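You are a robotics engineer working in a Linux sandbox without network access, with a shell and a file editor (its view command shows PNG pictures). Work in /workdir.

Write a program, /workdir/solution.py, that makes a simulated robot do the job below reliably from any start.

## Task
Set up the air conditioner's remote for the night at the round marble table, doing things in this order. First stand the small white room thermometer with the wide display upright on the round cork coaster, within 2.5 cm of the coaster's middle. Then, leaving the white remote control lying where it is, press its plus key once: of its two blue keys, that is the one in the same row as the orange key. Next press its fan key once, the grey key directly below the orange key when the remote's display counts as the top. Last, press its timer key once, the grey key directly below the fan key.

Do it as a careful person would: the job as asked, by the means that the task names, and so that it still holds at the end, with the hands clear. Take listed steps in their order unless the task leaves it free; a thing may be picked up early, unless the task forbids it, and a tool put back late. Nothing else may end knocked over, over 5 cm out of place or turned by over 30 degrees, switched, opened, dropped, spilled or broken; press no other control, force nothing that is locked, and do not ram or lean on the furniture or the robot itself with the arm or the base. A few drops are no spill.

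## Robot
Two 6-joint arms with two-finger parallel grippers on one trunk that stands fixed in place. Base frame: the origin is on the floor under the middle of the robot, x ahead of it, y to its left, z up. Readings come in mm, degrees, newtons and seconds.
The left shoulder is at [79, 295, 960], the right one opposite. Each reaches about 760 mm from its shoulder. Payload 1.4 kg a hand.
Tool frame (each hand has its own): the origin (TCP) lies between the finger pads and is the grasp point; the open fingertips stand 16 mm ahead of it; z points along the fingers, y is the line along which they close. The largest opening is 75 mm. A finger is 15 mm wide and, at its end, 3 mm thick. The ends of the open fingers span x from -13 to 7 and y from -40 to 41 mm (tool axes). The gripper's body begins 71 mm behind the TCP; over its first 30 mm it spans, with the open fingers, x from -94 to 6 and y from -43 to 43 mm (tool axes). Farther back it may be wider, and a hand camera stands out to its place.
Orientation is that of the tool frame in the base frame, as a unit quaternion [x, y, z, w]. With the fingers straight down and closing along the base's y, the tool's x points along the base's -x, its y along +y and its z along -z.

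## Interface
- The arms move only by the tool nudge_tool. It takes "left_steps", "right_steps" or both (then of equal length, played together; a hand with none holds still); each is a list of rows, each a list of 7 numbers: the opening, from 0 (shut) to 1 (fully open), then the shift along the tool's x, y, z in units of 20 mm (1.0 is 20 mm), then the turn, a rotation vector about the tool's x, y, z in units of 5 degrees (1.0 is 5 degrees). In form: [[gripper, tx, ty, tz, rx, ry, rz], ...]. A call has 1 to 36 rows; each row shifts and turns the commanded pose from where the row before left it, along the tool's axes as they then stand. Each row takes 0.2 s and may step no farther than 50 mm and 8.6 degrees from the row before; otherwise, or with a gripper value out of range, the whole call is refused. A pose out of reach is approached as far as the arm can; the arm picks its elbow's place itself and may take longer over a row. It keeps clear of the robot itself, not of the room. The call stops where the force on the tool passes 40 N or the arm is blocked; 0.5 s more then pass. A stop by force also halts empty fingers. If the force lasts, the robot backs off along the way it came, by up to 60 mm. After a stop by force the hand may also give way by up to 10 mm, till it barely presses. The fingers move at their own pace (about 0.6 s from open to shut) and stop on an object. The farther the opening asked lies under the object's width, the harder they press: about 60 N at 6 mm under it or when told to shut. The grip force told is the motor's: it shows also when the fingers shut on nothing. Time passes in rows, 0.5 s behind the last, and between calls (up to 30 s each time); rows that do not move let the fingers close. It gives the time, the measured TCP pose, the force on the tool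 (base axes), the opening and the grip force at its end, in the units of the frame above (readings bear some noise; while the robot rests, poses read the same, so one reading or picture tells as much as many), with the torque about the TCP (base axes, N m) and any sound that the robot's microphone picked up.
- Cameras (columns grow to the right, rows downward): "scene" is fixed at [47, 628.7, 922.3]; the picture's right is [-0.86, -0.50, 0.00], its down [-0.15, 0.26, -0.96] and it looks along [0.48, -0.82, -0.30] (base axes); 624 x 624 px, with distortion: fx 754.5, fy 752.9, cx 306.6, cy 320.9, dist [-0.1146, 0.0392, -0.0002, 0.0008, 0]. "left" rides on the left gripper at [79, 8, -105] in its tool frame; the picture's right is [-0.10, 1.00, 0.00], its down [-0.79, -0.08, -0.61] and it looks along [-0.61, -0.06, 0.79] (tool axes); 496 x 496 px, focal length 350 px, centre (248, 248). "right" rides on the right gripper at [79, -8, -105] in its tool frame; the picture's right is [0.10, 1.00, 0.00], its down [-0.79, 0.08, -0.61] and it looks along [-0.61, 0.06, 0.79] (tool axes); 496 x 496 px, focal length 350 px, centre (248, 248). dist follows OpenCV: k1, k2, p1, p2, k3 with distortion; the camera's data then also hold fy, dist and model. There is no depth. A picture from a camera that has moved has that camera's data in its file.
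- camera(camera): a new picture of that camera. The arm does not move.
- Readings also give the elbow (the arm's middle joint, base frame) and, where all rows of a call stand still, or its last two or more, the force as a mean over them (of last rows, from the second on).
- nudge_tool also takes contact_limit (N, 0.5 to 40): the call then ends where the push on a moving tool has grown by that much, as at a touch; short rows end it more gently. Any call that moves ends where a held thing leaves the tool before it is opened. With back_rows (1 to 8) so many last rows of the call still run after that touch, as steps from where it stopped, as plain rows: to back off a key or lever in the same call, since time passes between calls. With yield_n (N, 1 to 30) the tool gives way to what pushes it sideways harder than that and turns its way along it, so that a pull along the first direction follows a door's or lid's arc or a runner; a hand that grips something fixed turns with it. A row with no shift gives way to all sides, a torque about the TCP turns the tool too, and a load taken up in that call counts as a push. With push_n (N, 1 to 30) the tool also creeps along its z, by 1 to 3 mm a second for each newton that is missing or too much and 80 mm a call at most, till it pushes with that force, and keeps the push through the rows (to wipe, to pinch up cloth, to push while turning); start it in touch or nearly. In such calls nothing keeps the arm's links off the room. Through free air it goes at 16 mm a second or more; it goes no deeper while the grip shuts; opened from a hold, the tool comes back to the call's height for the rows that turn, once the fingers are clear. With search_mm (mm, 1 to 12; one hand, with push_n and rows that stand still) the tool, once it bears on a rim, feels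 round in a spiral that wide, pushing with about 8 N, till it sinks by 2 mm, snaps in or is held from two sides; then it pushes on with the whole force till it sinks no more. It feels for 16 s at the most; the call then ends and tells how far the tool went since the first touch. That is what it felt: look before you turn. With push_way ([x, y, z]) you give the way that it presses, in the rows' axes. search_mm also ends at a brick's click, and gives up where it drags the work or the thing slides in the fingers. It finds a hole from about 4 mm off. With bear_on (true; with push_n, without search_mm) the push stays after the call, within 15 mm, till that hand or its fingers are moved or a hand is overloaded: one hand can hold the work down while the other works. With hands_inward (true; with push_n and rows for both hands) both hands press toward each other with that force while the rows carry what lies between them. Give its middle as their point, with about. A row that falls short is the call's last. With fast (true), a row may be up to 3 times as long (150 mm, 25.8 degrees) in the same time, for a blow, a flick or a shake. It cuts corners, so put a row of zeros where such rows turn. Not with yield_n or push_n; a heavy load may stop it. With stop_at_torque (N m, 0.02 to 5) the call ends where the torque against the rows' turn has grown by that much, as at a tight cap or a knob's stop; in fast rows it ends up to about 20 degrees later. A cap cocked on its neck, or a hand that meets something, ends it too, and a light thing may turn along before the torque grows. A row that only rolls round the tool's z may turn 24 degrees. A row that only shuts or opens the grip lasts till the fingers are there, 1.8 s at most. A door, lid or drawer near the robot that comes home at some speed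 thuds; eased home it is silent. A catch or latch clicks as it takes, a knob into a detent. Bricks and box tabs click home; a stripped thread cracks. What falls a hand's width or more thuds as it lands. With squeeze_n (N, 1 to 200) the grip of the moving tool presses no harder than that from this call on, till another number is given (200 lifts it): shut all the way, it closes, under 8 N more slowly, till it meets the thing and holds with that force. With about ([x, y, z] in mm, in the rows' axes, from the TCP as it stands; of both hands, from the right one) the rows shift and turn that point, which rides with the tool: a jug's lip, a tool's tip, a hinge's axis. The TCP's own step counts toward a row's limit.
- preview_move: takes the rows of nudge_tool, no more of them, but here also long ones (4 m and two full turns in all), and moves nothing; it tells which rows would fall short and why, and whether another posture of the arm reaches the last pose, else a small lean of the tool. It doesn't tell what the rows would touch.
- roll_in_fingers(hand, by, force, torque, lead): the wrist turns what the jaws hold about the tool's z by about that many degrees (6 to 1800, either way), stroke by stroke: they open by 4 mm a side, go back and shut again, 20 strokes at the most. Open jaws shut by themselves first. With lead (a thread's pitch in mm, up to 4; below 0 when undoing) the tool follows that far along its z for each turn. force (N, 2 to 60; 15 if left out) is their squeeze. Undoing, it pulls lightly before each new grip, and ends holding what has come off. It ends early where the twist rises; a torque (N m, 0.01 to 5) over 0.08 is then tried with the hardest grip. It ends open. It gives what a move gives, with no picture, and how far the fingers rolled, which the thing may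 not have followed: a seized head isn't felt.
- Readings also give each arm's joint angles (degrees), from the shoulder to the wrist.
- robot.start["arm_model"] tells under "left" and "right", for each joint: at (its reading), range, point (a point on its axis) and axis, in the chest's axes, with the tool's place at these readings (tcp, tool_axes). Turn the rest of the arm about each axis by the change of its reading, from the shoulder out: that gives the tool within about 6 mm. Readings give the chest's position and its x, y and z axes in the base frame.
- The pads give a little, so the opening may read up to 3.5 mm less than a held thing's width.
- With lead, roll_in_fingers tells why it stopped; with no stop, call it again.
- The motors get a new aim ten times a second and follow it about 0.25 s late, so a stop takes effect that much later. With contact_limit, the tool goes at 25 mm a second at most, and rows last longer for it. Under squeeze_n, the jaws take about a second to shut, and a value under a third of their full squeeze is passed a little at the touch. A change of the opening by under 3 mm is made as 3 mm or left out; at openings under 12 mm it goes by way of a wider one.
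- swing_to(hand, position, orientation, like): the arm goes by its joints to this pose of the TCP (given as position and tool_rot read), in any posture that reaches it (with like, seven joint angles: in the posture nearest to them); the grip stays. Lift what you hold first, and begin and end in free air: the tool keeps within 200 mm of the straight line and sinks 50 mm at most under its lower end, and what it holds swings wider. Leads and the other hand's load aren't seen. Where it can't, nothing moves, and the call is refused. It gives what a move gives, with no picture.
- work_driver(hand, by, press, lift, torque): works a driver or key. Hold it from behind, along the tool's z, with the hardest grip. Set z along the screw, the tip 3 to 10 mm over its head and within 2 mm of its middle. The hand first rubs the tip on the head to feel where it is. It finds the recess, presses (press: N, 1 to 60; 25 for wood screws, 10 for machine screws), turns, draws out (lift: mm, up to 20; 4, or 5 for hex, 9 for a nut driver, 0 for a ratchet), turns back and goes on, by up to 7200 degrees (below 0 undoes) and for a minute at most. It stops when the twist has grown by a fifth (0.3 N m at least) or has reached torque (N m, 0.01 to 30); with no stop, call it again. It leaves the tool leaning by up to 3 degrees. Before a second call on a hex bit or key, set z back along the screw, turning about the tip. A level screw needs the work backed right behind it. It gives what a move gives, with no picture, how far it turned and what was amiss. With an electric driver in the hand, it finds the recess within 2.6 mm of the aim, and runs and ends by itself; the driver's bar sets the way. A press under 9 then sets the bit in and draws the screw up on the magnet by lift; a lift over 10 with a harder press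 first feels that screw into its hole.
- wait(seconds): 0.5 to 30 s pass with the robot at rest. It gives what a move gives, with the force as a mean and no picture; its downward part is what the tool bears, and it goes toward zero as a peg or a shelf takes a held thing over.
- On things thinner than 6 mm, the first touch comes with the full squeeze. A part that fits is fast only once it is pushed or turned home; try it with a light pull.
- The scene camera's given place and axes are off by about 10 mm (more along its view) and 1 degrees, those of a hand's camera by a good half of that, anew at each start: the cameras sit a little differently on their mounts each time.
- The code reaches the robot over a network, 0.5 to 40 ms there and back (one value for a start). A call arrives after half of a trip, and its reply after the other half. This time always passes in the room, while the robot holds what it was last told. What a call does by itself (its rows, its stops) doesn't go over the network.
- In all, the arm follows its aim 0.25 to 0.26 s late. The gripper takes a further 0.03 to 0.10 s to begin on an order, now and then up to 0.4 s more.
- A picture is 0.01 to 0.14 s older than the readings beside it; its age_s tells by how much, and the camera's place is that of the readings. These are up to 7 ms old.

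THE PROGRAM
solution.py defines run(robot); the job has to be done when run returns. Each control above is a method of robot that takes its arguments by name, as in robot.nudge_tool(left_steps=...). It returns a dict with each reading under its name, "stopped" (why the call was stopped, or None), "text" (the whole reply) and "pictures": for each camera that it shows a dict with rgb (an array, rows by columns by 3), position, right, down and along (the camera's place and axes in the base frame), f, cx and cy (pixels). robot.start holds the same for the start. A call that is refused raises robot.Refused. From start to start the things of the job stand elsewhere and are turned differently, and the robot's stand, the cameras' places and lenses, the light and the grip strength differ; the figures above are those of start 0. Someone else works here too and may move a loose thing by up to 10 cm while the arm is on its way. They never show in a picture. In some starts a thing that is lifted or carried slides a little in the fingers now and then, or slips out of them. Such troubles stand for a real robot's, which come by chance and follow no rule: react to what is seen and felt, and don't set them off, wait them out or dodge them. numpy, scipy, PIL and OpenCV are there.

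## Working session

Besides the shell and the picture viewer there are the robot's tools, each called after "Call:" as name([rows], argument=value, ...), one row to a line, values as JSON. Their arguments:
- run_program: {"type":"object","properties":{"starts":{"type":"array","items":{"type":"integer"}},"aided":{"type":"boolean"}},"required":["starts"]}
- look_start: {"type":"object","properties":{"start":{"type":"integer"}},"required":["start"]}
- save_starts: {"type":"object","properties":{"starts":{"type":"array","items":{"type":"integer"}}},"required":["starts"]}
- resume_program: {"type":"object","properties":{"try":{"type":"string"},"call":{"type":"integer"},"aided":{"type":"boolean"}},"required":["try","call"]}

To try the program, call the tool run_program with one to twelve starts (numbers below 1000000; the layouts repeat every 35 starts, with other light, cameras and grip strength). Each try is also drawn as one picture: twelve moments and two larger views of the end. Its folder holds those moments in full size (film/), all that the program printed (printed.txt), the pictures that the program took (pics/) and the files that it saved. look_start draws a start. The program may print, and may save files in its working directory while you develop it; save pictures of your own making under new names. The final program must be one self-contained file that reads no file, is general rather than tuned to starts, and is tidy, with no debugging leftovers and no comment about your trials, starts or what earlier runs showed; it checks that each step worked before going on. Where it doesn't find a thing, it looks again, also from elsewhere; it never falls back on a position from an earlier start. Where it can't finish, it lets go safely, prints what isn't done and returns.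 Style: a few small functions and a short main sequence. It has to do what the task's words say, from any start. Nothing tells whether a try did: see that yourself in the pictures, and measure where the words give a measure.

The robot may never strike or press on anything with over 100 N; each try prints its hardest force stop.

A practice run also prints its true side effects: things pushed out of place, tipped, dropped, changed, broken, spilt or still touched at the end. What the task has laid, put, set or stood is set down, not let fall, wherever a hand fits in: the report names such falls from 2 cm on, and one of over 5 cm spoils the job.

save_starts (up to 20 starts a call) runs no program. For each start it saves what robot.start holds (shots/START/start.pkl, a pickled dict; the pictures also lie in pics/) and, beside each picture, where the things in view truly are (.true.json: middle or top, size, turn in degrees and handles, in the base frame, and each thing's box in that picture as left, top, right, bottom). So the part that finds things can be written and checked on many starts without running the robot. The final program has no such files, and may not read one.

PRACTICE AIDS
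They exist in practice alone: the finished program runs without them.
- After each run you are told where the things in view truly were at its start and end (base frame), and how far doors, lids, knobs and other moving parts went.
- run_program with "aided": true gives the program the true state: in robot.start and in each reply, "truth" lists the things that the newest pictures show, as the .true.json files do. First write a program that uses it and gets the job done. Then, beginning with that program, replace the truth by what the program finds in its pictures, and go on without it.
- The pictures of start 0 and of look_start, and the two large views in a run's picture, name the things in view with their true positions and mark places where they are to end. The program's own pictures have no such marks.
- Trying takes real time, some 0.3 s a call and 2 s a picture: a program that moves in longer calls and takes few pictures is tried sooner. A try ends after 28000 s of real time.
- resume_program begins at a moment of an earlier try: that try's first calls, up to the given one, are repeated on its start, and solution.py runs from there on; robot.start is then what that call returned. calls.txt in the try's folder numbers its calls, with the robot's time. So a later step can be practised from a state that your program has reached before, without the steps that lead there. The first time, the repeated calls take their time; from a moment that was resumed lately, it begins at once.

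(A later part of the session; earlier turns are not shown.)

```bash
cd /workdir && ls && cat vis.py
```

```text
ba_remote.pkl
ba_remote.py
ba_remote2.py
build.sh
cal1.py
cal2.py
cal3.py
cal4.py
core.py
dbg.py
disp.py
exp1.py
exp2.py
exp3.py
exp4.py
exp5.py
explib.py
hand.py
kin.py
mont.py
mp.py
ov.py
pics
res.py
runs
shots
solution.py
start0
steps.py
summ.py
t_det.py
t_fing.py
t_g.py
t_rem.py
t_tab.py
t_th.py
tail.py
vis.py
from collections import namedtuple

import cv2
import numpy as np
from scipy.ndimage import map_coordinates
from scipy.spatial.transform import Rotation

UP = np.array([0.0, 0.0, 1.0])
TABLE_Z = 550.0

# ---------------------------------------------------------------- shapes

Pose = namedtuple("Pose", "at axes")
Fit = namedtuple("Fit", "pose match seen")
Model = namedtuple("Model", "name parts probes yaws")
ORIGIN = Pose(np.zeros(3), np.eye(3))


def turn(axis, degrees):
    return Rotation.from_rotvec(np.multiply(axis, degrees), degrees=True).as_matrix()


def placed(pose, points):
    return np.asarray(points, float) @ pose.axes.T + pose.at


def joined(frame, pose):
    """A pose given in a frame, as seen from outside it."""
    return Pose(placed(frame, pose.at), frame.axes @ pose.axes)


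def within(frame, pose):
    """A pose as seen from a frame."""
    return Pose((pose.at - frame.at) @ frame.axes, frame.axes.T @ pose.axes)


def heading(vector):
    return np.degrees(np.arctan2(vector[1], vector[0]))


def slab(xs, ys, zs, radius):
    """Corner points of an upright prism whose outline is a rounded rectangle."""
    count = 4 * max(3, int(1.5 * radius ** 0.5))
    angles = (np.arange(count) + 0.5) * 2 * np.pi / count
    x = np.where(np.cos(angles) > 0, xs[1] - radius, xs[0] + radius) + radius * np.cos(angles)
    y = np.where(np.sin(angles) > 0, ys[1] - radius, ys[0] + radius) + radius * np.sin(angles)
    return np.vstack([np.c_[x, y, np.full(count, z)] for z in zs])


def disc(radius, zs):
    angles = np.linspace(0, 2 * np.pi, 120, endpoint=False)
    return np.vstack([np.c_[radius * np.cos(angles), radius * np.sin(angles), np.full(120, z)] for z in zs])


def key_shape(name, length, width, radius):
    x, y, z = KEYS[name]
    return slab((x - length / 2, x + length / 2), (y - width / 2, y + width / 2), (22, z), radius)


KEYS = {"power": (20, 17.6, 23.4), "plus": (20, -17.6, 23.4), "minus": (0.3, -17.6, 23.4),
        "fan": (0.3, 17.6, 23.4), "timer": (-19.4, 17.6, 23.4)}

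MARBLE_RADIUS = 271.6
TABLE = Model("table", [("marble edge", disc(MARBLE_RADIUS, [0]))],
              [("marble", disc(245, [0])[::3]), ("wood", disc(290, [0])[::3])], [0])
COASTER = Model("coaster", [("cork", disc(50, [0, 6]))],
                [("cork", np.vstack([disc(40, [6])[::15], disc(18, [6])[::30]])), ("no cork", disc(62, [0])[::15])], [0])
THERMOMETER = Model(
    "thermometer",
    [("white", np.vstack([slab((-14, 2), (-46, 46), (10, 80), 4), slab((-12, 0), (-43, 43), (6, 84), 3),
                          slab((2, 5.5), (-41, 41), (10, 80), 0.5)])),
     ("slate", slab((-22.5, 25), (-34.5, 34.5), (0, 6), 1))],
    [("case", [(-5, y, z) for y in (-40, -20, 0, 20, 40) for z in (20, 50, 78)]),
     ("no marble", [(x, y, 3) for x in (-21, 21) for y in (-30, 0, 30)]),
     ("no case", [(-5, y, z) for y in (-58, 58) for z in (20, 70)])],
    range(0, 180, 15))
REMOTE = Model(
    "remote",
    [("dark", key_shape("power", 12.3, 13.7, 5.6)), ("dark", key_shape("plus", 12.2, 13.2, 2.6)),
     ("dark", key_shape("minus", 12.2, 13.2, 2.6)), ("bright", slab((34.1, 65.8), (-17.65, 17.65), [22.2], 0.3)),
     ("dark", slab((30, 70), (-22.35, 22.35), [22.1], 5.3))],
    [("green", [(x, y, 22) for x in (38, 50, 62) for y in (-13, 13)]),
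     ("slate", [(x, y, 23) for x in (-4, 4, 16, 24) for y in (-22, -13)]),
     ("plastic", [(x, y, 22) for x in (-40, -70) for y in (-20, 20)])],
    range(0, 360, 10))

FINGERTIP = np.array([(6, 0, 16), (6, 2, 16), (-4, 0, 16), (-4, 2, 16), (6, 0, -3), (6, 6.5, -3), (-27, 0, -3), (-27, 6.5, -3)], float)
FINGER_ROOT = np.array([(6, 0, -3), (6, 6.5, -3), (-27, 0, -3), (-27, 6.5, -3), (6, 0, -60), (6, 33, -60), (-80, 0, -60), (-80, 33, -60)], float)


def fingers(opening, shapes):
    return [("dark", (shape + (0, opening / 2, 0)) * (1, side, 1)) for shape in shapes for side in (1, -1)]


# ---------------------------------------------------------------- vision

def ramp(values, zero, one):
    return np.clip((values - zero) / (one - zero), 0, 1)


def colour_maps(rgb):
    """How well each pixel suits each material, judged against the marble's own colour."""
    light = cv2.GaussianBlur(rgb.astype(np.float32), (0, 0), 1) + 4
    grey, yellow, red = light[..., 1], np.log(light[..., 1] / light[..., 2]), np.log(light[..., 0] / light[..., 1])
    stone = (grey > 80) & (yellow > 0.1) & (red < 0.2)
    stone[len(stone) // 2:] = False
    if not stone.any():
        stone[:] = True
    grey, yellow, red = grey / np.median(grey[stone]), yellow - np.median(yellow[stone]), red - np.median(red[stone])
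    lit, pale = ramp(grey, 0.3, 0.55), ramp(yellow, -0.02, -0.12)
    cork = ramp(cv2.GaussianBlur(red, (0, 0), 1), 0.05, 0.22) * ramp(red, 0.45, 0.35)
    wood = ramp(red, 0.15, 0.3) * ramp(grey, 0.45, 0.3)
    green = ramp(red, -0.04, -0.09) * ramp(yellow, -0.18, -0.12) * lit
    marble = (1 - pale) * lit * (1 - cork) * (1 - green)
    case = np.maximum(pale * lit, green)
    border = np.minimum(cv2.dilate(wood, np.ones((13, 13))), cv2.dilate(marble, np.ones((13, 13)))) > 0.5
    return {"bright": grey, "dark": -grey, "marble": marble, "no marble": 1 - marble, "wood": wood,
            "marble edge": np.where(border, grey, np.nan),
            "cork": cork, "no cork": 1 - cork, "white": pale * lit, "case": case, "no case": 1 - case,
            "slate": ramp(grey, 0.8, 0.2) * ramp(red, 0.2, 0.05), "plastic": ramp(yellow, 0, -0.2) * lit, "green": green}


def camera_pose(picture):
    axes = np.array([picture["right"], picture["down"], picture["along"]]).T
    return Pose(np.array(picture["position"], float), Rotation.from_matrix(axes).as_matrix())


class View:
    """A hand camera's picture, the camera's pose, and which pixels are hidden."""

    def __init__(self, picture):
        self.maps = colour_maps(picture["rgb"])
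        self.focal, self.centre = picture["f"], np.array([picture["cx"], picture["cy"]]) - 0.5
        self.camera, self.table = camera_pose(picture), None
        self.hidden = np.zeros(picture["rgb"].shape[:2], np.uint8)

    def project(self, points):
        local = (points - self.camera.at) @ self.camera.axes
        return self.focal * local[..., :2] / np.maximum(local[..., 2:], 5) + self.centre

    def read(self, image, pixels, outside=0.0):
        return map_coordinates(image, [pixels[..., 1], pixels[..., 0]], order=1, cval=outside, output=np.float32)

    def cover(self, mask, points, margin):
        hull = cv2.convexHull(np.round(self.project(points)).astype(np.int32))
        cv2.fillConvexPoly(mask, hull, 1)
        cv2.polylines(mask, [hull], True, 1, 2 * margin + 1)

    def hide(self, parts, pose):
        for _, points in parts:
            self.cover(self.hidden, placed(pose, points), 4)


def outline(view, points, hidden):
    """Visible points on a convex body's silhouette, with their outward normals in the picture."""
    pixels = view.project(points)
    start = cv2.convexHull(pixels.astype(np.float32), returnPoints=False)[:, 0]
    end = np.roll(start, -1)
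    sides = pixels[end] - pixels[start]
    lengths = np.linalg.norm(sides, axis=1) + 1e-9
    way = np.r_[0, np.cumsum(np.minimum(lengths, 400))]
    marks = np.interp(np.arange(0, way[-1] - 0.1, 2.5), way, np.arange(len(way)))
    side, share = marks.astype(int), marks[:, None] % 1
    samples = (1 - share) * points[start[side]] + share * points[end[side]]
    normals = (sides / lengths[:, None])[side, ::-1] * (1, -1)
    visible = view.read(hidden, view.project(samples), outside=1) == 0
    return samples[visible], normals[visible], len(marks)


def edges(view, parts, pose, reach):
    """Silhouette points, their normals, and how far along each the picture's edge lies (nan: no edge)."""
    hidden, found, total = view.hidden.copy(), [], 0
    offsets = np.arange(-reach - 1, reach + 1.1, 0.5)
    for material, shape in parts:
        points, normals, count = outline(view, placed(pose, shape), hidden)
        view.cover(hidden, placed(pose, shape), 1)
        pixels = view.project(points)[:, None] + offsets[:, None] * normals[:, None]
        profile = view.read(view.maps[material], pixels, np.nan)
        profile[view.read(view.hidden, pixels) > 0] = np.nan
        step = np.nan_to_num(profile[:, :-4] - profile[:, 4:])
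        middle = offsets[2:-2]
        best = np.argmax(step * np.exp(-0.5 * (middle / reach) ** 2), axis=1)
        peak = step[np.arange(len(step)), best]
        weight = np.clip(step - 0.6 * peak[:, None], 0, None) * (abs(middle - middle[best, None]) <= 2)
        gap = weight @ middle / (weight.sum(axis=1) + 1e-9)
        found.append((points, normals, np.where(peak > EDGE_STEP.get(material, 0.2), gap, np.nan)))
        total += count
    return (*(np.concatenate(column) for column in zip(*found)), total)


EDGE_STEP = {"dark": 0.1, "bright": 0.1, "marble edge": 0.1}


def fit(view, parts, pose, prior, slack, reach=16):
    """Pull a model onto the picture's edges; slack (mm, then degrees) is how far it may stray from prior."""
    stiffness = 1 / np.r_[slack[:3], np.radians(slack[3:])] ** 2
    for reach in np.r_[np.geomspace(reach, 3, 7), 3, 3, 3].round():
        points, normals, gaps, _ = edges(view, parts, pose, reach)
        points, normals, gaps = (a[np.isfinite(gaps)] for a in (points, normals, gaps))
        pull = np.stack([((view.project(points + 0.1 * axis) - view.project(points)) * normals).sum(1) * 10
                         for axis in np.eye(3)], axis=1)
        slopes = np.c_[pull, np.cross(points - pose.at, pull)]
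        stray = np.r_[pose.at - prior.at, Rotation.from_matrix(pose.axes @ prior.axes.T).as_rotvec()]
        change = np.zeros(6)
        for _ in range(4):
            weights = 1 / (1 + ((gaps - slopes @ change) / (reach / 3)) ** 2) / (reach / 2) ** 2
            change = np.linalg.solve((slopes.T * weights) @ slopes + np.diag(stiffness),
                                     (slopes.T * weights) @ gaps - stiffness * stray)
        pose = Pose(pose.at + change[:3], Rotation.from_rotvec(change[3:]).as_matrix() @ pose.axes)
    _, _, gaps, total = edges(view, parts, pose, 3)
    return Fit(pose, np.sum(abs(gaps) < 1.6) / max(len(gaps), 30), len(gaps) / max(total, 1))


def guesses(view, model, middle, radius, spacing, count):
    """The most promising upright poses on a grid over the table, going by colour alone."""
    steps = np.arange(-radius, radius + 1, spacing)
    grid = np.stack(np.meshgrid(steps, steps, [0]), -1).reshape(-1, 3)
    grid = grid[np.linalg.norm(grid, axis=1) <= radius] + (middle[0], middle[1], TABLE_Z)
    scores = np.zeros((len(model.yaws), len(grid)))
    for material, probes in model.probes:
        votes = (2 * view.maps[material] - 1) * (view.hidden == 0)
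        for row, yaw in zip(scores, model.yaws):
            row += view.read(votes, view.project(grid[:, None] + probes @ turn(UP, yaw).T)).mean(axis=1)
    poses = []
    for _ in range(count):
        row, column = np.unravel_index(scores.argmax(), scores.shape)
        poses.append(Pose(grid[column], turn(UP, model.yaws[row])))
        alike = abs((np.array(model.yaws) - model.yaws[row] + 180) % 360 - 180) <= 30
        scores[np.ix_(alike, np.linalg.norm(grid - grid[column], axis=1) < 6 * spacing)] = -9
    return poses
```

```bash
cd /workdir && cat hand.py steps.py tail.py exp5.py build.sh
```

```text
def upright(pose):
    return Pose(np.r_[pose.at[:2], TABLE_Z], turn(UP, heading(pose.axes[:, 0])))


def refine(view, model, guess):
    return fit(view, model.parts, guess, upright(guess), (30, 30, 4, 1.5, 1.5, 20))


def locate(view, model, expected=None):
    """Where the thing stands in this view, or None. Near the expected pose, less of it has to show."""
    poses = guesses(view, model, view.table, MARBLE_RADIUS, 5, 6) + ([expected] if expected else [])
    if model is THERMOMETER:
        poses += [Pose(p.at - 8.5 * p.axes[:, 0], turn(UP, 180) @ p.axes) for p in poses]
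    results = [refine(view, model, pose) for pose in poses]
    for pose, match, seen in sorted(results, key=lambda r: -r.match * r.seen ** 0.3):
        known = expected and np.linalg.norm(pose.at - expected.at) < 35
        if seen > 0.25 and match > (0.4 if known else 0.7):
            return pose
    return None


# ---------------------------------------------------------------- motion

SWIVEL, SHOULDER, ELBOW, WRIST = 0, 1, 3, 4
TIP = (6, 0, 16)


class Trouble(Exception):
    """A step did not go as planned."""


class Hand:
    """One arm. Its pose is the motors' reading, corrected by what its camera last saw of the table."""

    def __init__(self, robot, side):
        self.robot, self.side, self.grip = robot, side, 1.0
        self.note(robot.start)
        self.arm = robot.start["arm_model"][side]
        self.shoulder = np.array(self.arm["point"][0])
        self.mount = within(self.reading, camera_pose(robot.start["pictures"][side]))
        self.finger_fit = Fit(ORIGIN, 0, 0)
        self.error, self.table = ORIGIN, None

    def note(self, reply):
        self.reading = Pose(np.array(reply[self.side + "_position"]),
                            Rotation.from_quat(reply[self.side + "_tool_rot"]).as_matrix())
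        self.opening, self.joints = reply[self.side + "_width"], np.array(reply[self.side + "_joint angles"])

    @property
    def pose(self):
        return Pose(self.reading.at + self.error.at, self.error.axes @ self.reading.axes)

    def play(self, rows, **options):
        reply = self.robot.nudge_tool(**{self.side + "_steps": [[self.grip, *map(float, row)] for row in rows]}, **options)
        self.note(reply)
        return reply

    def rows_for(self, shift, axes=None, step=30):
        spin = np.zeros(3) if axes is None else Rotation.from_matrix(self.pose.axes.T @ axes).as_rotvec(degrees=True)
        count = int(np.ceil(max(1, np.linalg.norm(shift) / step, np.linalg.norm(spin) / min(8, step / 3))))
        return [np.r_[shift @ self.reading.axes @ turn(spin, i / count) / 20, spin / 5] / count for i in range(count)]

    def bent(self, changes):
        """The tool's pose in the chest's axes if the joints were turned by these angles."""
        pose = Pose(np.array(self.arm["tcp"]), np.array(self.arm["tool_axes"]).T)
        angles = self.joints + changes - self.arm["at"]
        for point, axis, angle in reversed(list(zip(self.arm["point"], self.arm["axis"], angles))):
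            pose = joined(Pose(point - turn(axis, angle) @ point, turn(axis, angle)), pose)
        return pose

    def joint_rows(self, changes, count):
        poses = [self.bent(changes * share) for share in np.linspace(0, 1, count + 1)]
        steps = map(within, poses, poses[1:])
        return [np.r_[at / 20, Rotation.from_matrix(axes).as_rotvec(degrees=True) / 5] for at, axes in steps]

    def tip_rows(self, shift, step):
        """Rows that shift the fingertip with the elbow held still, as its stick and slip would shake the tip."""
        joints = np.eye(7)[[SWIVEL, SHOULDER, WRIST]]
        slopes = [placed(self.bent(joint / 2), TIP) - placed(self.bent(-joint / 2), TIP) for joint in joints]
        return self.joint_rows(shift @ np.linalg.inv(slopes) @ joints, int(np.linalg.norm(shift) / step) + 1)

    def move(self, at, axes=None, step=30, tolerance=None):
        """Go straight to a pose; with a tolerance, make up for what the joints' friction leaves undone."""
        for _ in range(6):
            rows = self.rows_for(at - self.pose.at, axes, step) + [np.zeros(6)]
            for first in range(0, len(rows), 36):
                stopped = self.play(rows[first:first + 36])["stopped"]
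                if stopped:
                    raise Trouble(f"the {self.side} arm was {stopped}")
            if tolerance is None or np.linalg.norm(at - self.pose.at) < tolerance:
                return
            axes = None

    def set_grip(self, grip):
        self.grip = grip
        self.play([np.zeros(6)] * 3)

    def look(self):
        """A new view, levelled on the table's edge, with the gripper masked out."""
        view = View(self.robot.camera(camera=self.side)["pictures"][self.side])
        self.reading = joined(view.camera, within(self.mount, ORIGIN))
        if self.opening > 70:
            view.camera = self.mount
            result = fit(view, fingers(self.opening, [FINGERTIP]), ORIGIN, ORIGIN, (6, 6, 6, 0.3, 0.3, 0.3), 24)
            self.finger_fit = max(self.finger_fit, result, key=lambda r: r.match)
        camera = within(self.finger_fit.pose, self.mount)
        view.camera = camera
        view.hide(fingers(self.opening, [FINGERTIP, FINGER_ROOT]), ORIGIN)
        view.hidden[int(view.project(np.array([6, 0, -55]))[1]):] = 1
        view.camera = joined(self.pose, camera)
        self.level(view)
        view.camera, view.table = joined(self.pose, camera), self.table
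        return view

    def level(self, view):
        if self.table is None:
            guess, slack = guesses(view, TABLE, self.pose.at, 400, 10, 1)[0], (40, 40, 8, 4, 4, 0.1)
        else:
            guess, slack = Pose(self.table, np.eye(3)), (15, 15, 8, 1.5, 1.5, 0.1)
        table, match, seen = fit(view, TABLE.parts, guess, guess, slack, 32)
        if match > 0.5 and seen > 0.1:
            tilt = Rotation.align_vectors([UP], [table.axes[:, 2]])[0].as_matrix()
            middle = self.pose.at + tilt @ (table.at - self.pose.at)
            self.error = Pose(self.error.at + UP * (TABLE_Z - middle[2]), tilt @ self.error.axes)
            self.table = np.r_[middle[:2], TABLE_Z]


def aim(direction, lean):
    """Tool axes with the fingers down, leaning by so many degrees toward a compass direction."""
    return turn(UP, direction) @ turn((0, 1, 0), 180 - lean)


def flat(direction):
    return turn(UP, direction)[:, 0]


def angle_between(a, b):
    return np.degrees(np.arccos(np.clip(a @ b, -1, 1)))


def park(hand):
    hand.move(hand.table + (-130, 200 if hand.side == "left" else -200, 290), aim(0, 0))


LOOKOUTS = [(-100, 100, 0, -15), (20, 100, 0, 0), (-170, 120, 0, -20), (-60, 0, -30, -10), (-40, 200, 0, -10), (-60, -80, -45, 0)]


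def survey(hand, models):
    """Look over the table from one place after another until all these things are found."""
    mirror = 1 if hand.side == "left" else -1
    found = {}
    for x, y, direction, lean in LOOKOUTS:
        hand.move(hand.table + (x, mirror * y, 290), aim(mirror * direction, lean))
        view = hand.look()
        for model in models:
            found[model.name] = locate(view, model) or found.get(model.name)
        if all(found.values()):
            return list(found.values())
    raise Trouble("can't find the " + " or the ".join(name for name in found if not found[name]))


# ---------------------------------------------------------------- the thermometer

GRIP_POINT = (-4.3, 0, 64)
GRIP_LEAN = 50


def grasp(hand, thermometer):
    """Close in on the thermometer along its edge, looking at every stop, and take it by its faces."""
    for back, rise, tolerance in ((105, 72, None), (65, 42, None), (28, 15, 3), (5, 0, 2), (5, 0, 1.5)):
        edge = thermometer.axes[:, 1]
        direction = heading(edge * np.sign(edge @ (thermometer.at - hand.shoulder)))
        hand.move(placed(thermometer, GRIP_POINT) - back * flat(direction) + rise * UP, aim(direction, GRIP_LEAN),
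                  step=30 if back > 100 else 15, tolerance=tolerance)
        seen = locate(hand.look(), THERMOMETER, thermometer)
        if seen is None or (back < 60 and np.linalg.norm(seen.at - thermometer.at) > 20):
            raise Trouble("the thermometer is no longer where it was")
        thermometer = seen
    hand.set_grip(0.5)
    hand.set_grip(0)
    if not 14 < hand.opening < 26:
        raise Trouble("the fingers missed the thermometer")
    return within(hand.pose, thermometer)


def watch_load(hand, held):
    """Look at the held thermometer; gives the view and how the thermometer now sits in the fingers."""
    if hand.opening < 12:
        raise Trouble("the thermometer slipped out")
    expected = joined(hand.pose, held)
    view = hand.look()
    expected = joined(hand.pose, held)
    result = fit(view, THERMOMETER.parts, expected, expected, (8, 8, 8, 5, 5, 5), 24)
    if result.match > 0.3:
        held = within(hand.pose, result.pose)
    view.hide(THERMOMETER.parts, joined(hand.pose, held))
    return view, held


def carry_to(hand, held, foot, direction=None, tolerance=None):
    """Bring the held thermometer's foot to a place, upright, with the hand pointing in that direction."""
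    load = joined(hand.pose, held)
    swing = 0 if direction is None else direction - heading(hand.pose.axes[:, 2])
    tool = joined(Pose(foot, turn(UP, swing) @ upright(load).axes), within(held, ORIGIN))
    hand.move(*tool, step=14, tolerance=tolerance)


def clear_of(remote, point):
    """The nearest place at which the carried thermometer keeps clear of the remote."""
    along = np.clip((point - remote.at) @ remote.axes[:, 0], -55, 55)
    away = (point - placed(remote, (along, 0, 0))) * (1, 1, 0)
    return point + away * max(0, 100 / np.linalg.norm(away) - 1)


def place(hand, held, coaster, remote):
    """Carry the thermometer low over the table, find the coaster again, and set it down in the middle."""
    start = joined(hand.pose, held).at
    carry_to(hand, held, np.r_[start[:2], TABLE_Z + 20], tolerance=4)
    _, held = watch_load(hand, held)
    direction = heading(coaster.at - hand.shoulder)
    start, end = joined(hand.pose, held).at, coaster.at - 70 * flat(direction) + 22 * UP
    first = heading(hand.pose.axes[:, 2])
    for share in (0, 0.35, 0.7, 1):
        point = start + share * (end - start)
        carry_to(hand, held, clear_of(remote, np.r_[point[:2], TABLE_Z + 22]), first + share * (direction - first))
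        view, held = watch_load(hand, held)
    for back, rise, tolerance in ((25, 22, None), (2, 18, 2.5), (2, 12, 2.5)):
        coaster = locate(view, COASTER, coaster)
        if coaster is None:
            raise Trouble("the coaster is no longer where it was")
        direction = heading(coaster.at - hand.shoulder)
        carry_to(hand, held, coaster.at - back * flat(direction) + rise * UP, direction, tolerance)
        view, held = watch_load(hand, held)
    coaster = locate(view, COASTER, coaster) or coaster
    lower(hand, joined(hand.pose, held).at[2] - coaster.at[2] - 6)
    return coaster, joined(hand.pose, held)


def lower(hand, gap):
    """Go down in small steps till the thing in the hand bears on what is under it."""
    top = hand.reading.at[2]
    for _ in range(int(gap / 3) + 6):
        before = hand.reading.at[2]
        hand.move(hand.pose.at - 3 * UP)
        if before - hand.reading.at[2] < 1.2 and top - hand.reading.at[2] > gap - 4:
            return


def let_go(hand):
    hand.set_grip(0.45)
    hand.set_grip(1)
    hand.move(hand.pose.at - 65 * flat(heading(hand.pose.axes[:, 2])) + 48 * UP, step=15)


def stand_thermometer(hand):
    thermometer, coaster, remote = survey(hand, [THERMOMETER, COASTER, REMOTE])
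    held = grasp(hand, thermometer)
    coaster, thermometer = place(hand, held, coaster, remote)
    let_go(hand)
    view = hand.look()
    thermometer = locate(view, THERMOMETER, thermometer)
    view.hide(THERMOMETER.parts, thermometer)
    coaster = locate(view, COASTER, coaster)
    print("offset", (thermometer.at - coaster.at).round(1))
    hand.move(hand.pose.at + 100 * UP)


# ---------------------------------------------------------------- the keys

PRESS_POINT = (6, 0, 16)


def hover(hand, remote, key):
    """Bring the fingertip to just over a key, correcting by what the camera sees at each stop."""
    for rise in (45, 25, 14, 9, 7):
        target = placed(remote, KEYS[key])
        axes = aim(heading(target - hand.shoulder), 30)
        if rise > 40:
            hand.move(target + rise * UP - axes @ PRESS_POINT, axes)
        else:
            hand.move(hand.pose.at + target + rise * UP - placed(hand.pose, PRESS_POINT), step=10, tolerance=1.0 if rise < 20 else None)
        remote = locate(hand.look(), REMOTE, remote)
        print(key, rise, ((placed(hand.pose, PRESS_POINT) - remote.at) @ remote.axes - KEYS[key]).round(1))
    return remote


def press(hand, remote, key, depth):
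    remote = hover(hand, remote, key)
    gap = placed(hand.pose, PRESS_POINT)[2] - placed(remote, KEYS[key])[2]
    reply = hand.play(hand.rows_for(-UP * (gap + depth), step=4) + [np.zeros(6)])
    remote = locate(hand.look(), REMOTE, remote)
    print("PRESSED", key, depth, reply.get("heard"), ((placed(hand.pose, PRESS_POINT) - remote.at) @ remote.axes - KEYS[key]).round(1))
    reply = hand.play(hand.rows_for(UP * (depth + 35), step=30))
    print("up", reply.get("heard"))
    return remote


def run(robot):
    left, right = Hand(robot, "left"), Hand(robot, "right")
    left.look(), right.look()
    park(right)
    stand_thermometer(left)
    park(left)
    remote, = survey(right, [REMOTE])
    right.set_grip(0)
    for key, depth in (("plus", 3), ("plus", 6), ("fan", 9), ("timer", 12)):
        remote = press(right, remote, key, depth)
    right.move(right.pose.at + 60 * UP)
    right.set_grip(1)
    survey(right, [REMOTE])


# ======== dev harness
import pickle as _pk, traceback as _tb
_run, _fit, _locate = run, fit, locate
_LOG, _LOOKS = [], []
np.set_printoptions(suppress=True, precision=1, linewidth=200)
_look = Hand.look
def _l(self):
    before = dict(side=self.side, mount=tuple(self.mount), finger_fit=(tuple(self.finger_fit.pose), *self.finger_fit[1:]), error=tuple(self.error), table=self.table, opening=self.opening)
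    v = _look(self)
    import sys
    _LOOKS.append(dict(before, reply=_LOG[-1], where=sys._getframe(1).f_code.co_name, camera=tuple(v.camera), tool=tuple(self.pose), found={}))
    print(f'  look{len(_LOOKS)-1} {self.side} {_LOOKS[-1]["where"]} tcp {self.pose.at} err {Rotation.from_matrix(self.error.axes).as_rotvec(degrees=True)[:2]} dz {self.error.at[2]:.1f} tab {_F.get("table","")} fing {self.finger_fit.pose.at} {self.finger_fit.match:.2f}')
    return v
Hand.look = _l
_F = {}; _R = []
def fit(view, parts, *a, **k):
    r = _fit(view, parts, *a, **k)
    import sys
    if parts is TABLE.parts: _F['table'] = f'{r.match:.2f}/{r.seen:.2f}'
    if sys._getframe(1).f_code.co_name == 'watch_load':
        _LOOKS[-1]['found']['thermometer'] = tuple(r.pose)
        print(f'     held {r.match:.2f}/{r.seen:.2f} at {r.pose.at} up {r.pose.axes[:2,2]*57.3} moved {r.pose.at-a[1].at}')
    _R.append(r); return r
def locate(view, model, *a, **k):
    _R.clear(); p = _locate(view, model, *a, **k)
    if p is None: print(f'     {model.name} NONE', [f'{r.match:.2f}/{r.seen:.2f}' for r in sorted(_R, key=lambda r: -r.match)[:3]])
    else:
        r = [r for r in _R if r.pose is p]; _LOOKS[-1]['found'][model.name] = tuple(p)
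        print(f'     {model.name}', f'{r[0].match:.2f}/{r[0].seen:.2f}' if r else '', f'at {p.at} yaw {heading(p.axes[:,0]):.1f} up {p.axes[:2,2]*57.3}')
    return p
class _Robot:
    def __init__(s, r): s.r = r; s.start = r.start; s.Refused = r.Refused
    def __getattr__(s, n):
        def call(**k):
            o = getattr(s.r, n)(**k); _LOG.append(o)
            if n == 'nudge_tool':
                side = 'left' if 'left_steps' in k else 'right'; rows = np.array(k[side + '_steps'])
                Rm = Rotation.from_quat(o[side + '_tool_rot']).as_matrix()
                print(f'    mv {side[0]} n{len(rows)} ~{Rm @ rows[:,1:4].sum(0)*20} -> {np.array(o[side+"_position"])} F {o[side+"_force"]} w {o[side+"_width"]} el {o[side+"_joint angles"][3]:.0f} t {o["time"]}', o['stopped'] or '', 'HEARD ' + str(o['heard']) if 'heard' in o else '')
            return o
        return call
def run(robot):
    try: _run(_Robot(robot))
    except Exception: _tb.print_exc(); print(_tb.format_exc())
    _pk.dump(dict(start=robot.start, looks=_LOOKS), open('looks.pkl', 'wb'))


def _run(robot):
    import builtins
    global print
    say = builtins.print; print = lambda *a, **k: None
    rng = np.random.default_rng(int(abs(robot.start['right_position'][0] * 100)))
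    right = Hand(robot, "right")
    right.look()
    remote, = survey(right, [REMOTE])
    right.set_grip(0)
    Z = np.zeros(6); E = np.eye(7)[ELBOW]
    for n in range(45):
        key = ('plus', 'fan', 'timer')[n % 3]
        speed, depth, back = rng.choice([2, 4]), rng.choice([4, 6, 9]), rng.choice([0, 0.4, 0.8])
        target = placed(remote, KEYS[key]); direction = heading(target - right.shoulder)
        if n % 3 == 0:
            relax = rng.choice([0.2, 0.7])
            lean = max(8, (np.linalg.norm((target - right.shoulder)[:2]) - 446) * 0.235)
            axes = aim(direction, lean)
            right.move(target + 55 * UP - axes @ TIP, axes)
            right.play(right.joint_rows(3 * E, 3) + [Z] + right.joint_rows(-relax * E, 1))
            remote = locate(right.look(), REMOTE, remote)
        misses = []; extra = 0; els = []
        for rise in (20, 12, 7, 5, 5, 5):
            miss = placed(remote, KEYS[key]) + rise * UP - placed(right.pose, TIP)
            if rise < 20: miss[2] = min(miss[2], 0)
            r = right.play(right.tip_rows(miss, 8 if rise > 15 else 3)); extra += r.get('heard', '').count('click'); els.append(float(right.joints[ELBOW]))
            remote = locate(right.look(), REMOTE, remote)
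            off = placed(right.pose, TIP) - placed(remote, KEYS[key])
            misses.append((off @ turn(UP, direction)).round(1).tolist())
            if np.linalg.norm(off[:2]) < 1.3 and off[2] < 8: break
        push = (-UP - back * flat(direction)) * depth
        rows = right.tip_rows(-UP * off[2], speed) + right.tip_rows(push, speed * np.hypot(1, back)) + [Z] + right.tip_rows(-push, 10) + right.tip_rows(UP * 25, 13)
        tr = [t['centre'] for t in [o for o in _LOG if 'truth' in o][-1]['truth'] if t['name'] == 'white remote control']
        reply = right.play(rows)
        say('RESULT', round(lean), key, speed, depth, back, relax, 'N', reply.get('heard', '').count('click'), extra, np.array(tr)[:, :2].ravel(), 'el', els[0], els[-1], right.joints[ELBOW], str(misses).replace(',', ''), reply['stopped'] or '')
        _LOOKS.clear(); del _LOG[:-8]
cat vis.py hand.py steps.py > core.py; cat core.py tail.py > solution.py; python3 -c "import solution"
```

```bash
cd /workdir && cat runs/010_start24/printed.txt | cut -c1-260 | head -80
```

```text
RESULT 20 plus 2 9 0.0 0.7 N 1 0 [497. -13.] el 61.8 61.7 63.0 [[-1.4 -0.2 24.9] [-0.3 -0.0 12.5] [-0.7 0.1 6.8]] 
RESULT 20 fan 4 6 0.0 0.7 N 1 0 [498. -13.] el 63.0 62.2 62.5 [[-5.4 -2.6 17.3] [3.3 -0.1 20.6] [9.0 -0.2 16.6] [3.2 0.2 6.9] [0.1 0.4 5.9]] 
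RESULT 20 timer 2 6 0.0 0.7 N 2 0 [499. -12.] el 62.5 62.9 62.7 [[-0.2 -0.8 20.0] [2.6 -0.5 19.9] [4.5 -0.4 15.4] [0.8 0.4 4.2]] 
RESULT 21 plus 2 4 0.4 0.2 N 0 0 [499. -12.] el 62.2 62.8 62.3 [[7.3 0.7 33.6] [-0.4 0.1 15.0] [-2.5 -0.5 4.9] [1.5 -0.8 5.2] [1.9 -0.9 5.3] [-0.4 -0.8 4.3]] 
RESULT 21 fan 4 9 0.8 0.2 N 1 0 [499. -12.] el 63.0 62.6 63.0 [[-1.2 -3.1 22.6] [8.5 -1.4 25.3] [3.7 1.2 12.2] [0.7 1.4 5.8] [1.1 1.4 5.6] [-0.7 1.5 3.2]] 
RESULT 21 timer 2 4 0.8 0.2 N 1 0 [499. -12.] el 62.3 62.5 63.2 [[-0.7 -3.0 20.4] [4.1 -0.1 21.1] [3.4 0.8 14.1] [4.0 0.9 7.5] [2.0 1.0 5.9] [-1.2 1.0 4.5]] 
RESULT 21 plus 4 6 0.4 0.2 N 1 0 [499. -12.] el 61.5 61.6 62.8 [[4.8 0.5 33.6] [3.9 -0.2 16.7] [0.9 -0.4 6.5]] 
RESULT 21 fan 4 6 0.0 0.2 N 3 0 [499. -12.] el 62.2 62.0 62.2 [[-3.7 -4.8 17.3] [4.1 -2.5 20.1] [9.0 0.3 20.0] [-1.2 2.1 3.0] [-1.6 2.2 1.6] [-0.3 2.2 1.8]] 
RESULT 21 timer 4 6 0.8 0.2 N 1 0 [500. -11.] el 62.5 61.2 61.9 [[-4.1 -4.3 18.9] [4.4 -0.5 22.1] [9.4 0.2 16.9] [-1.4 0.7 2.2] [0.1 0.8 2.4]] 
RESULT 21 plus 2 9 0.0 0.7 N 1 0 [500. -11.] el 61.3 62.3 61.8 [[8.2 0.1 34.7] [1.0 0.6 11.8] [-1.6 0.4 6.1] [-0.5 0.3 4.3]] 
RESULT 21 fan 4 9 0.0 0.7 N 3 0 [500. -11.] el 61.4 61.8 61.7 [[-1.8 -6.1 21.2] [2.9 -2.2 21.5] [6.7 0.4 16.2] [0.2 0.9 3.0]] 
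RESULT 21 timer 2 9 0.0 0.7 N 2 0 [500. -11.] el 62.2 62.0 62.5 [[-0.6 0.2 20.4] [6.3 0.3 23.3] [1.1 0.8 11.6] [-2.5 1.1 3.2] [2.3 0.9 4.2] [1.6 0.9 3.3]] 
RESULT 21 plus 4 4 0.8 0.7 N 1 0 [501. -10.] el 61.6 61.4 61.8 [[8.3 0.3 36.6] [-0.8 0.8 9.3] [-1.3 0.1 6.0]] 
RESULT 21 fan 2 9 0.4 0.7 N 1 0 [501. -11.] el 61.5 61.9 62.4 [[-2.1 -5.2 20.5] [3.5 -2.1 21.5] [7.0 -1.0 14.7] [0.8 1.4 4.5] [-0.8 1.5 3.3] [-0.1 1.5 3.0]] 
RESULT 21 timer 4 9 0.0 0.7 N 2 0 [501. -11.] el 62.0 61.7 61.9 [[-1.1 -2.6 18.2] [3.7 -1.7 19.9] [9.4 -0.7 19.8] [-0.7 1.6 2.5] [0.8 1.7 1.3] [0.8 1.6 1.3]] 
RESULT 22 plus 4 4 0.8 0.7 N 0 0 [501. -10.] el 61.8 61.3 61.5 [[7.3 0.0 36.7] [0.4 -0.1 11.3] [0.0 -0.1 6.2]] 
RESULT 22 fan 2 4 0.0 0.7 N 2 0 [501. -10.] el 61.4 61.8 62.3 [[-3.2 -4.4 19.6] [5.0 -4.3 21.2] [6.0 2.5 15.3] [4.5 2.7 8.8] [-3.4 2.9 2.4] [-2.0 0.8 1.5]] 
RESULT 22 timer 2 4 0.4 0.7 N 1 0 [501. -10.] el 62.4 61.8 61.6 [[-0.3 -6.7 20.4] [5.5 -0.5 22.6] [5.8 0.4 12.9] [2.3 1.3 7.8] [0.1 1.4 4.7] [-0.2 1.4 4.2]] 
RESULT 22 plus 2 9 0.8 0.2 N 1 0 [501. -10.] el 62.3 62.1 61.5 [[4.2 -1.2 34.1] [-0.3 -0.9 12.0] [2.5 -1.1 10.0] [3.4 -1.0 7.3] [-1.4 -0.7 1.3] [-1.6 -0.7 1.1]] 
RESULT 22 fan 2 4 0.4 0.2 N 0 0 [501. -10.] el 61.5 61.7 62.4 [[-1.4 -2.5 22.9] [7.4 -2.5 24.2] [4.4 1.5 13.5] [1.0 2.0 5.4] [1.3 2.0 5.3] [0.1 2.0 4.9]] 
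RESULT 22 timer 4 6 0.0 0.2 N 2 0 [501. -10.] el 62.3 62.1 61.9 [[-0.1 -4.5 18.9] [3.5 -1.0 21.3] [4.6 -0.1 14.6] [3.0 0.6 6.2] [-1.0 0.7 3.0]] 
RESULT 22 plus 4 4 0.8 0.2 N 1 0 [501. -10.] el 63.5 63.4 63.7 [[6.2 2.9 36.1] [2.2 -0.2 12.5] [-0.3 -0.1 6.1]] 
RESULT 22 fan 2 9 0.0 0.2 N 2 0 [502. -10.] el 63.1 63.3 63.4 [[-2.4 -5.2 20.2] [3.6 -1.6 21.2] [3.4 -0.2 12.4] [2.0 1.4 6.0] [0.6 1.5 5.0] [0.7 1.5 4.9]] 
RESULT 22 timer 4 4 0.4 0.2 N 1 0 [502. -10.] el 63.5 63.2 64.3 [[0.7 -1.0 21.6] [9.0 -0.7 24.4] [3.3 0.2 13.4] [0.6 0.5 5.6]] 
RESULT 22 plus 2 9 0.0 0.2 N 4 0 [503. -10.] el 61.7 61.4 61.3 [[4.4 0.6 32.8] [2.2 0.6 13.9] [-1.4 0.8 5.3] [0.1 0.7 5.6]] 
RESULT 22 fan 4 4 0.8 0.2 N 1 0 [503. -10.] el 61.6 61.7 62.4 [[1.0 -8.1 26.3] [6.1 -0.4 26.8] [4.2 0.4 10.9] [0.6 0.8 3.5]] 
RESULT 22 timer 2 9 0.8 0.2 N 1 0 [503. -10.] el 62.3 62.4 62.8 [[0.6 0.0 19.6] [2.2 0.1 19.9] [4.3 0.2 16.5] [2.9 0.8 5.2] [0.6 0.8 4.0]] 
RESULT 22 plus 2 6 0.0 0.7 N 2 0 [503. -10.] el 61.4 61.4 61.5 [[4.2 0.2 32.7] [1.8 0.2 13.1] [3.3 0.0 10.7] [1.4 -0.6 4.4] [-2.9 -0.6 0.9] [-1.0 -0.7 0.8]] 
RESULT 22 fan 2 4 0.8 0.7 N 1 0 [503. -10.] el 61.3 61.7 61.3 [[-3.9 -6.9 18.2] [2.6 -0.4 19.7] [10.5 -0.0 21.4] [0.4 1.6 4.1] [-0.8 1.7 2.9] [-1.2 1.7 2.1]] 
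RESULT 22 timer 4 6 0.0 0.7 N 2 0 [503. -10.] el 61.4 61.6 62.2 [[2.1 -6.0 23.2] [6.2 -0.6 24.5] [5.1 0.5 11.9] [0.9 0.8 5.3]] 
RESULT 22 plus 4 6 0.4 0.2 N 1 0 [504.  -9.] el 62.0 62.2 61.8 [[6.0 1.9 37.0] [-0.3 -0.8 12.4] [2.0 -0.9 8.1] [0.6 -0.8 5.1]] 
RESULT 22 fan 2 9 0.8 0.2 N 1 0 [504.  -9.] el 62.4 61.8 62.2 [[-4.2 -4.7 20.5] [10.8 -1.0 25.9] [4.3 1.1 11.8] [0.8 1.4 5.5] [0.7 1.4 5.1] [-0.4 1.4 4.3]] 
RESULT 22 timer 4 9 0.0 0.2 N 1 0 [504.  -9.] el 62.4 61.8 62.4 [[0.1 -3.3 20.1] [6.5 -0.3 22.0] [4.9 1.0 13.8] [1.1 1.4 5.7] [-0.0 1.5 4.4] [-0.1 1.5 4.3]] 
RESULT 22 plus 2 4 0.4 0.2 N 1 0 [504.  -9.] el 62.4 62.3 63.5 [[5.1 -0.8 39.1] [-3.2 -0.7 9.5] [-0.4 -0.8 7.8]] 
RESULT 22 fan 2 4 0.4 0.2 N 0 0 [504.  -9.] el 63.4 62.7 63.1 [[-4.3 -5.7 20.1] [11.3 -2.0 27.0] [3.4 2.6 11.3] [-0.6 2.9 3.9] [-0.6 2.7 3.9] [-0.3 0.7 3.4]] 
RESULT 22 timer 4 9 0.8 0.2 N 1 0 [504.  -9.] el 63.6 63.7 64.9 [[-0.4 -4.7 21.5] [4.8 -1.4 22.6] [6.2 0.4 15.1] [1.5 0.6 6.6] [-2.3 0.8 2.4] [-1.8 0.9 1.5]] 
RESULT 22 plus 2 4 0.8 0.2 N 1 0 [504.  -9.] el 61.0 61.2 61.3 [[7.0 0.0 35.8] [1.7 -0.0 13.6] [-0.4 -0.5 7.4]] 
RESULT 22 fan 2 4 0.0 0.2 N 2 0 [504.  -9.] el 60.8 60.9 61.8 [[-3.4 -5.1 19.5] [7.0 -1.8 21.9] [5.2 -0.2 14.8] [1.7 0.4 6.2] [-0.3 0.5 3.7]] 
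RESULT 22 timer 2 6 0.0 0.2 N 1 0 [505.  -9.] el 61.6 61.7 61.8 [[1.6 -0.7 21.7] [3.3 -0.1 22.3] [5.4 0.6 14.9] [3.0 0.9 7.3] [1.4 1.0 5.2] [-1.7 1.1 3.2]] 
RESULT 23 plus 4 4 0.4 0.7 N 1 0 [505.  -9.] el 60.7 61.0 61.2 [[6.6 0.3 35.6] [3.5 0.2 13.2] [2.6 -0.2 9.6] [-2.3 0.1 2.0] [-0.5 -0.1 2.6]] 
RESULT 23 fan 2 4 0.8 0.7 N 0 0 [505.  -9.] el 61.3 60.7 60.8 [[-3.2 -5.6 20.4] [13.6 -1.9 28.4] [-0.8 0.3 8.9] [-3.3 0.5 1.5] [0.2 0.5 2.1]] 
RESULT 23 timer 4 6 0.0 0.7 N 1 0 [505.  -9.] el 61.0 61.0 61.8 [[-0.1 -1.2 22.6] [8.7 -0.9 25.4] [2.6 2.0 13.4] [-1.8 2.3 1.8] [0.5 2.3 1.5] [0.4 1.6 1.4]] 
RESULT 23 plus 2 9 0.4 0.2 N 1 0 [505.  -8.] el 61.7 61.2 61.7 [[6.1 -0.1 36.7] [-0.0 0.3 11.8] [-1.3 0.4 6.1] [-0.1 -0.7 5.7]] 
RESULT 23 fan 4 6 0.0 0.2 N 1 0 [505.  -8.] el 61.5 62.1 63.0 [[-2.8 -6.4 20.0] [6.7 -2.0 23.5] [4.7 0.2 15.1] [0.2 1.3 5.0] [-0.8 1.4 4.0] [0.4 1.4 3.5]] 
RESULT 23 timer 4 6 0.0 0.2 N 1 0 [505.  -8.] el 63.0 62.0 62.3 [[-0.4 -2.7 19.5] [7.6 -0.8 24.3] [7.5 0.9 16.5] [-2.7 1.5 2.5] [-0.2 1.3 1.8] [-0.3 1.4 1.9]] 
```

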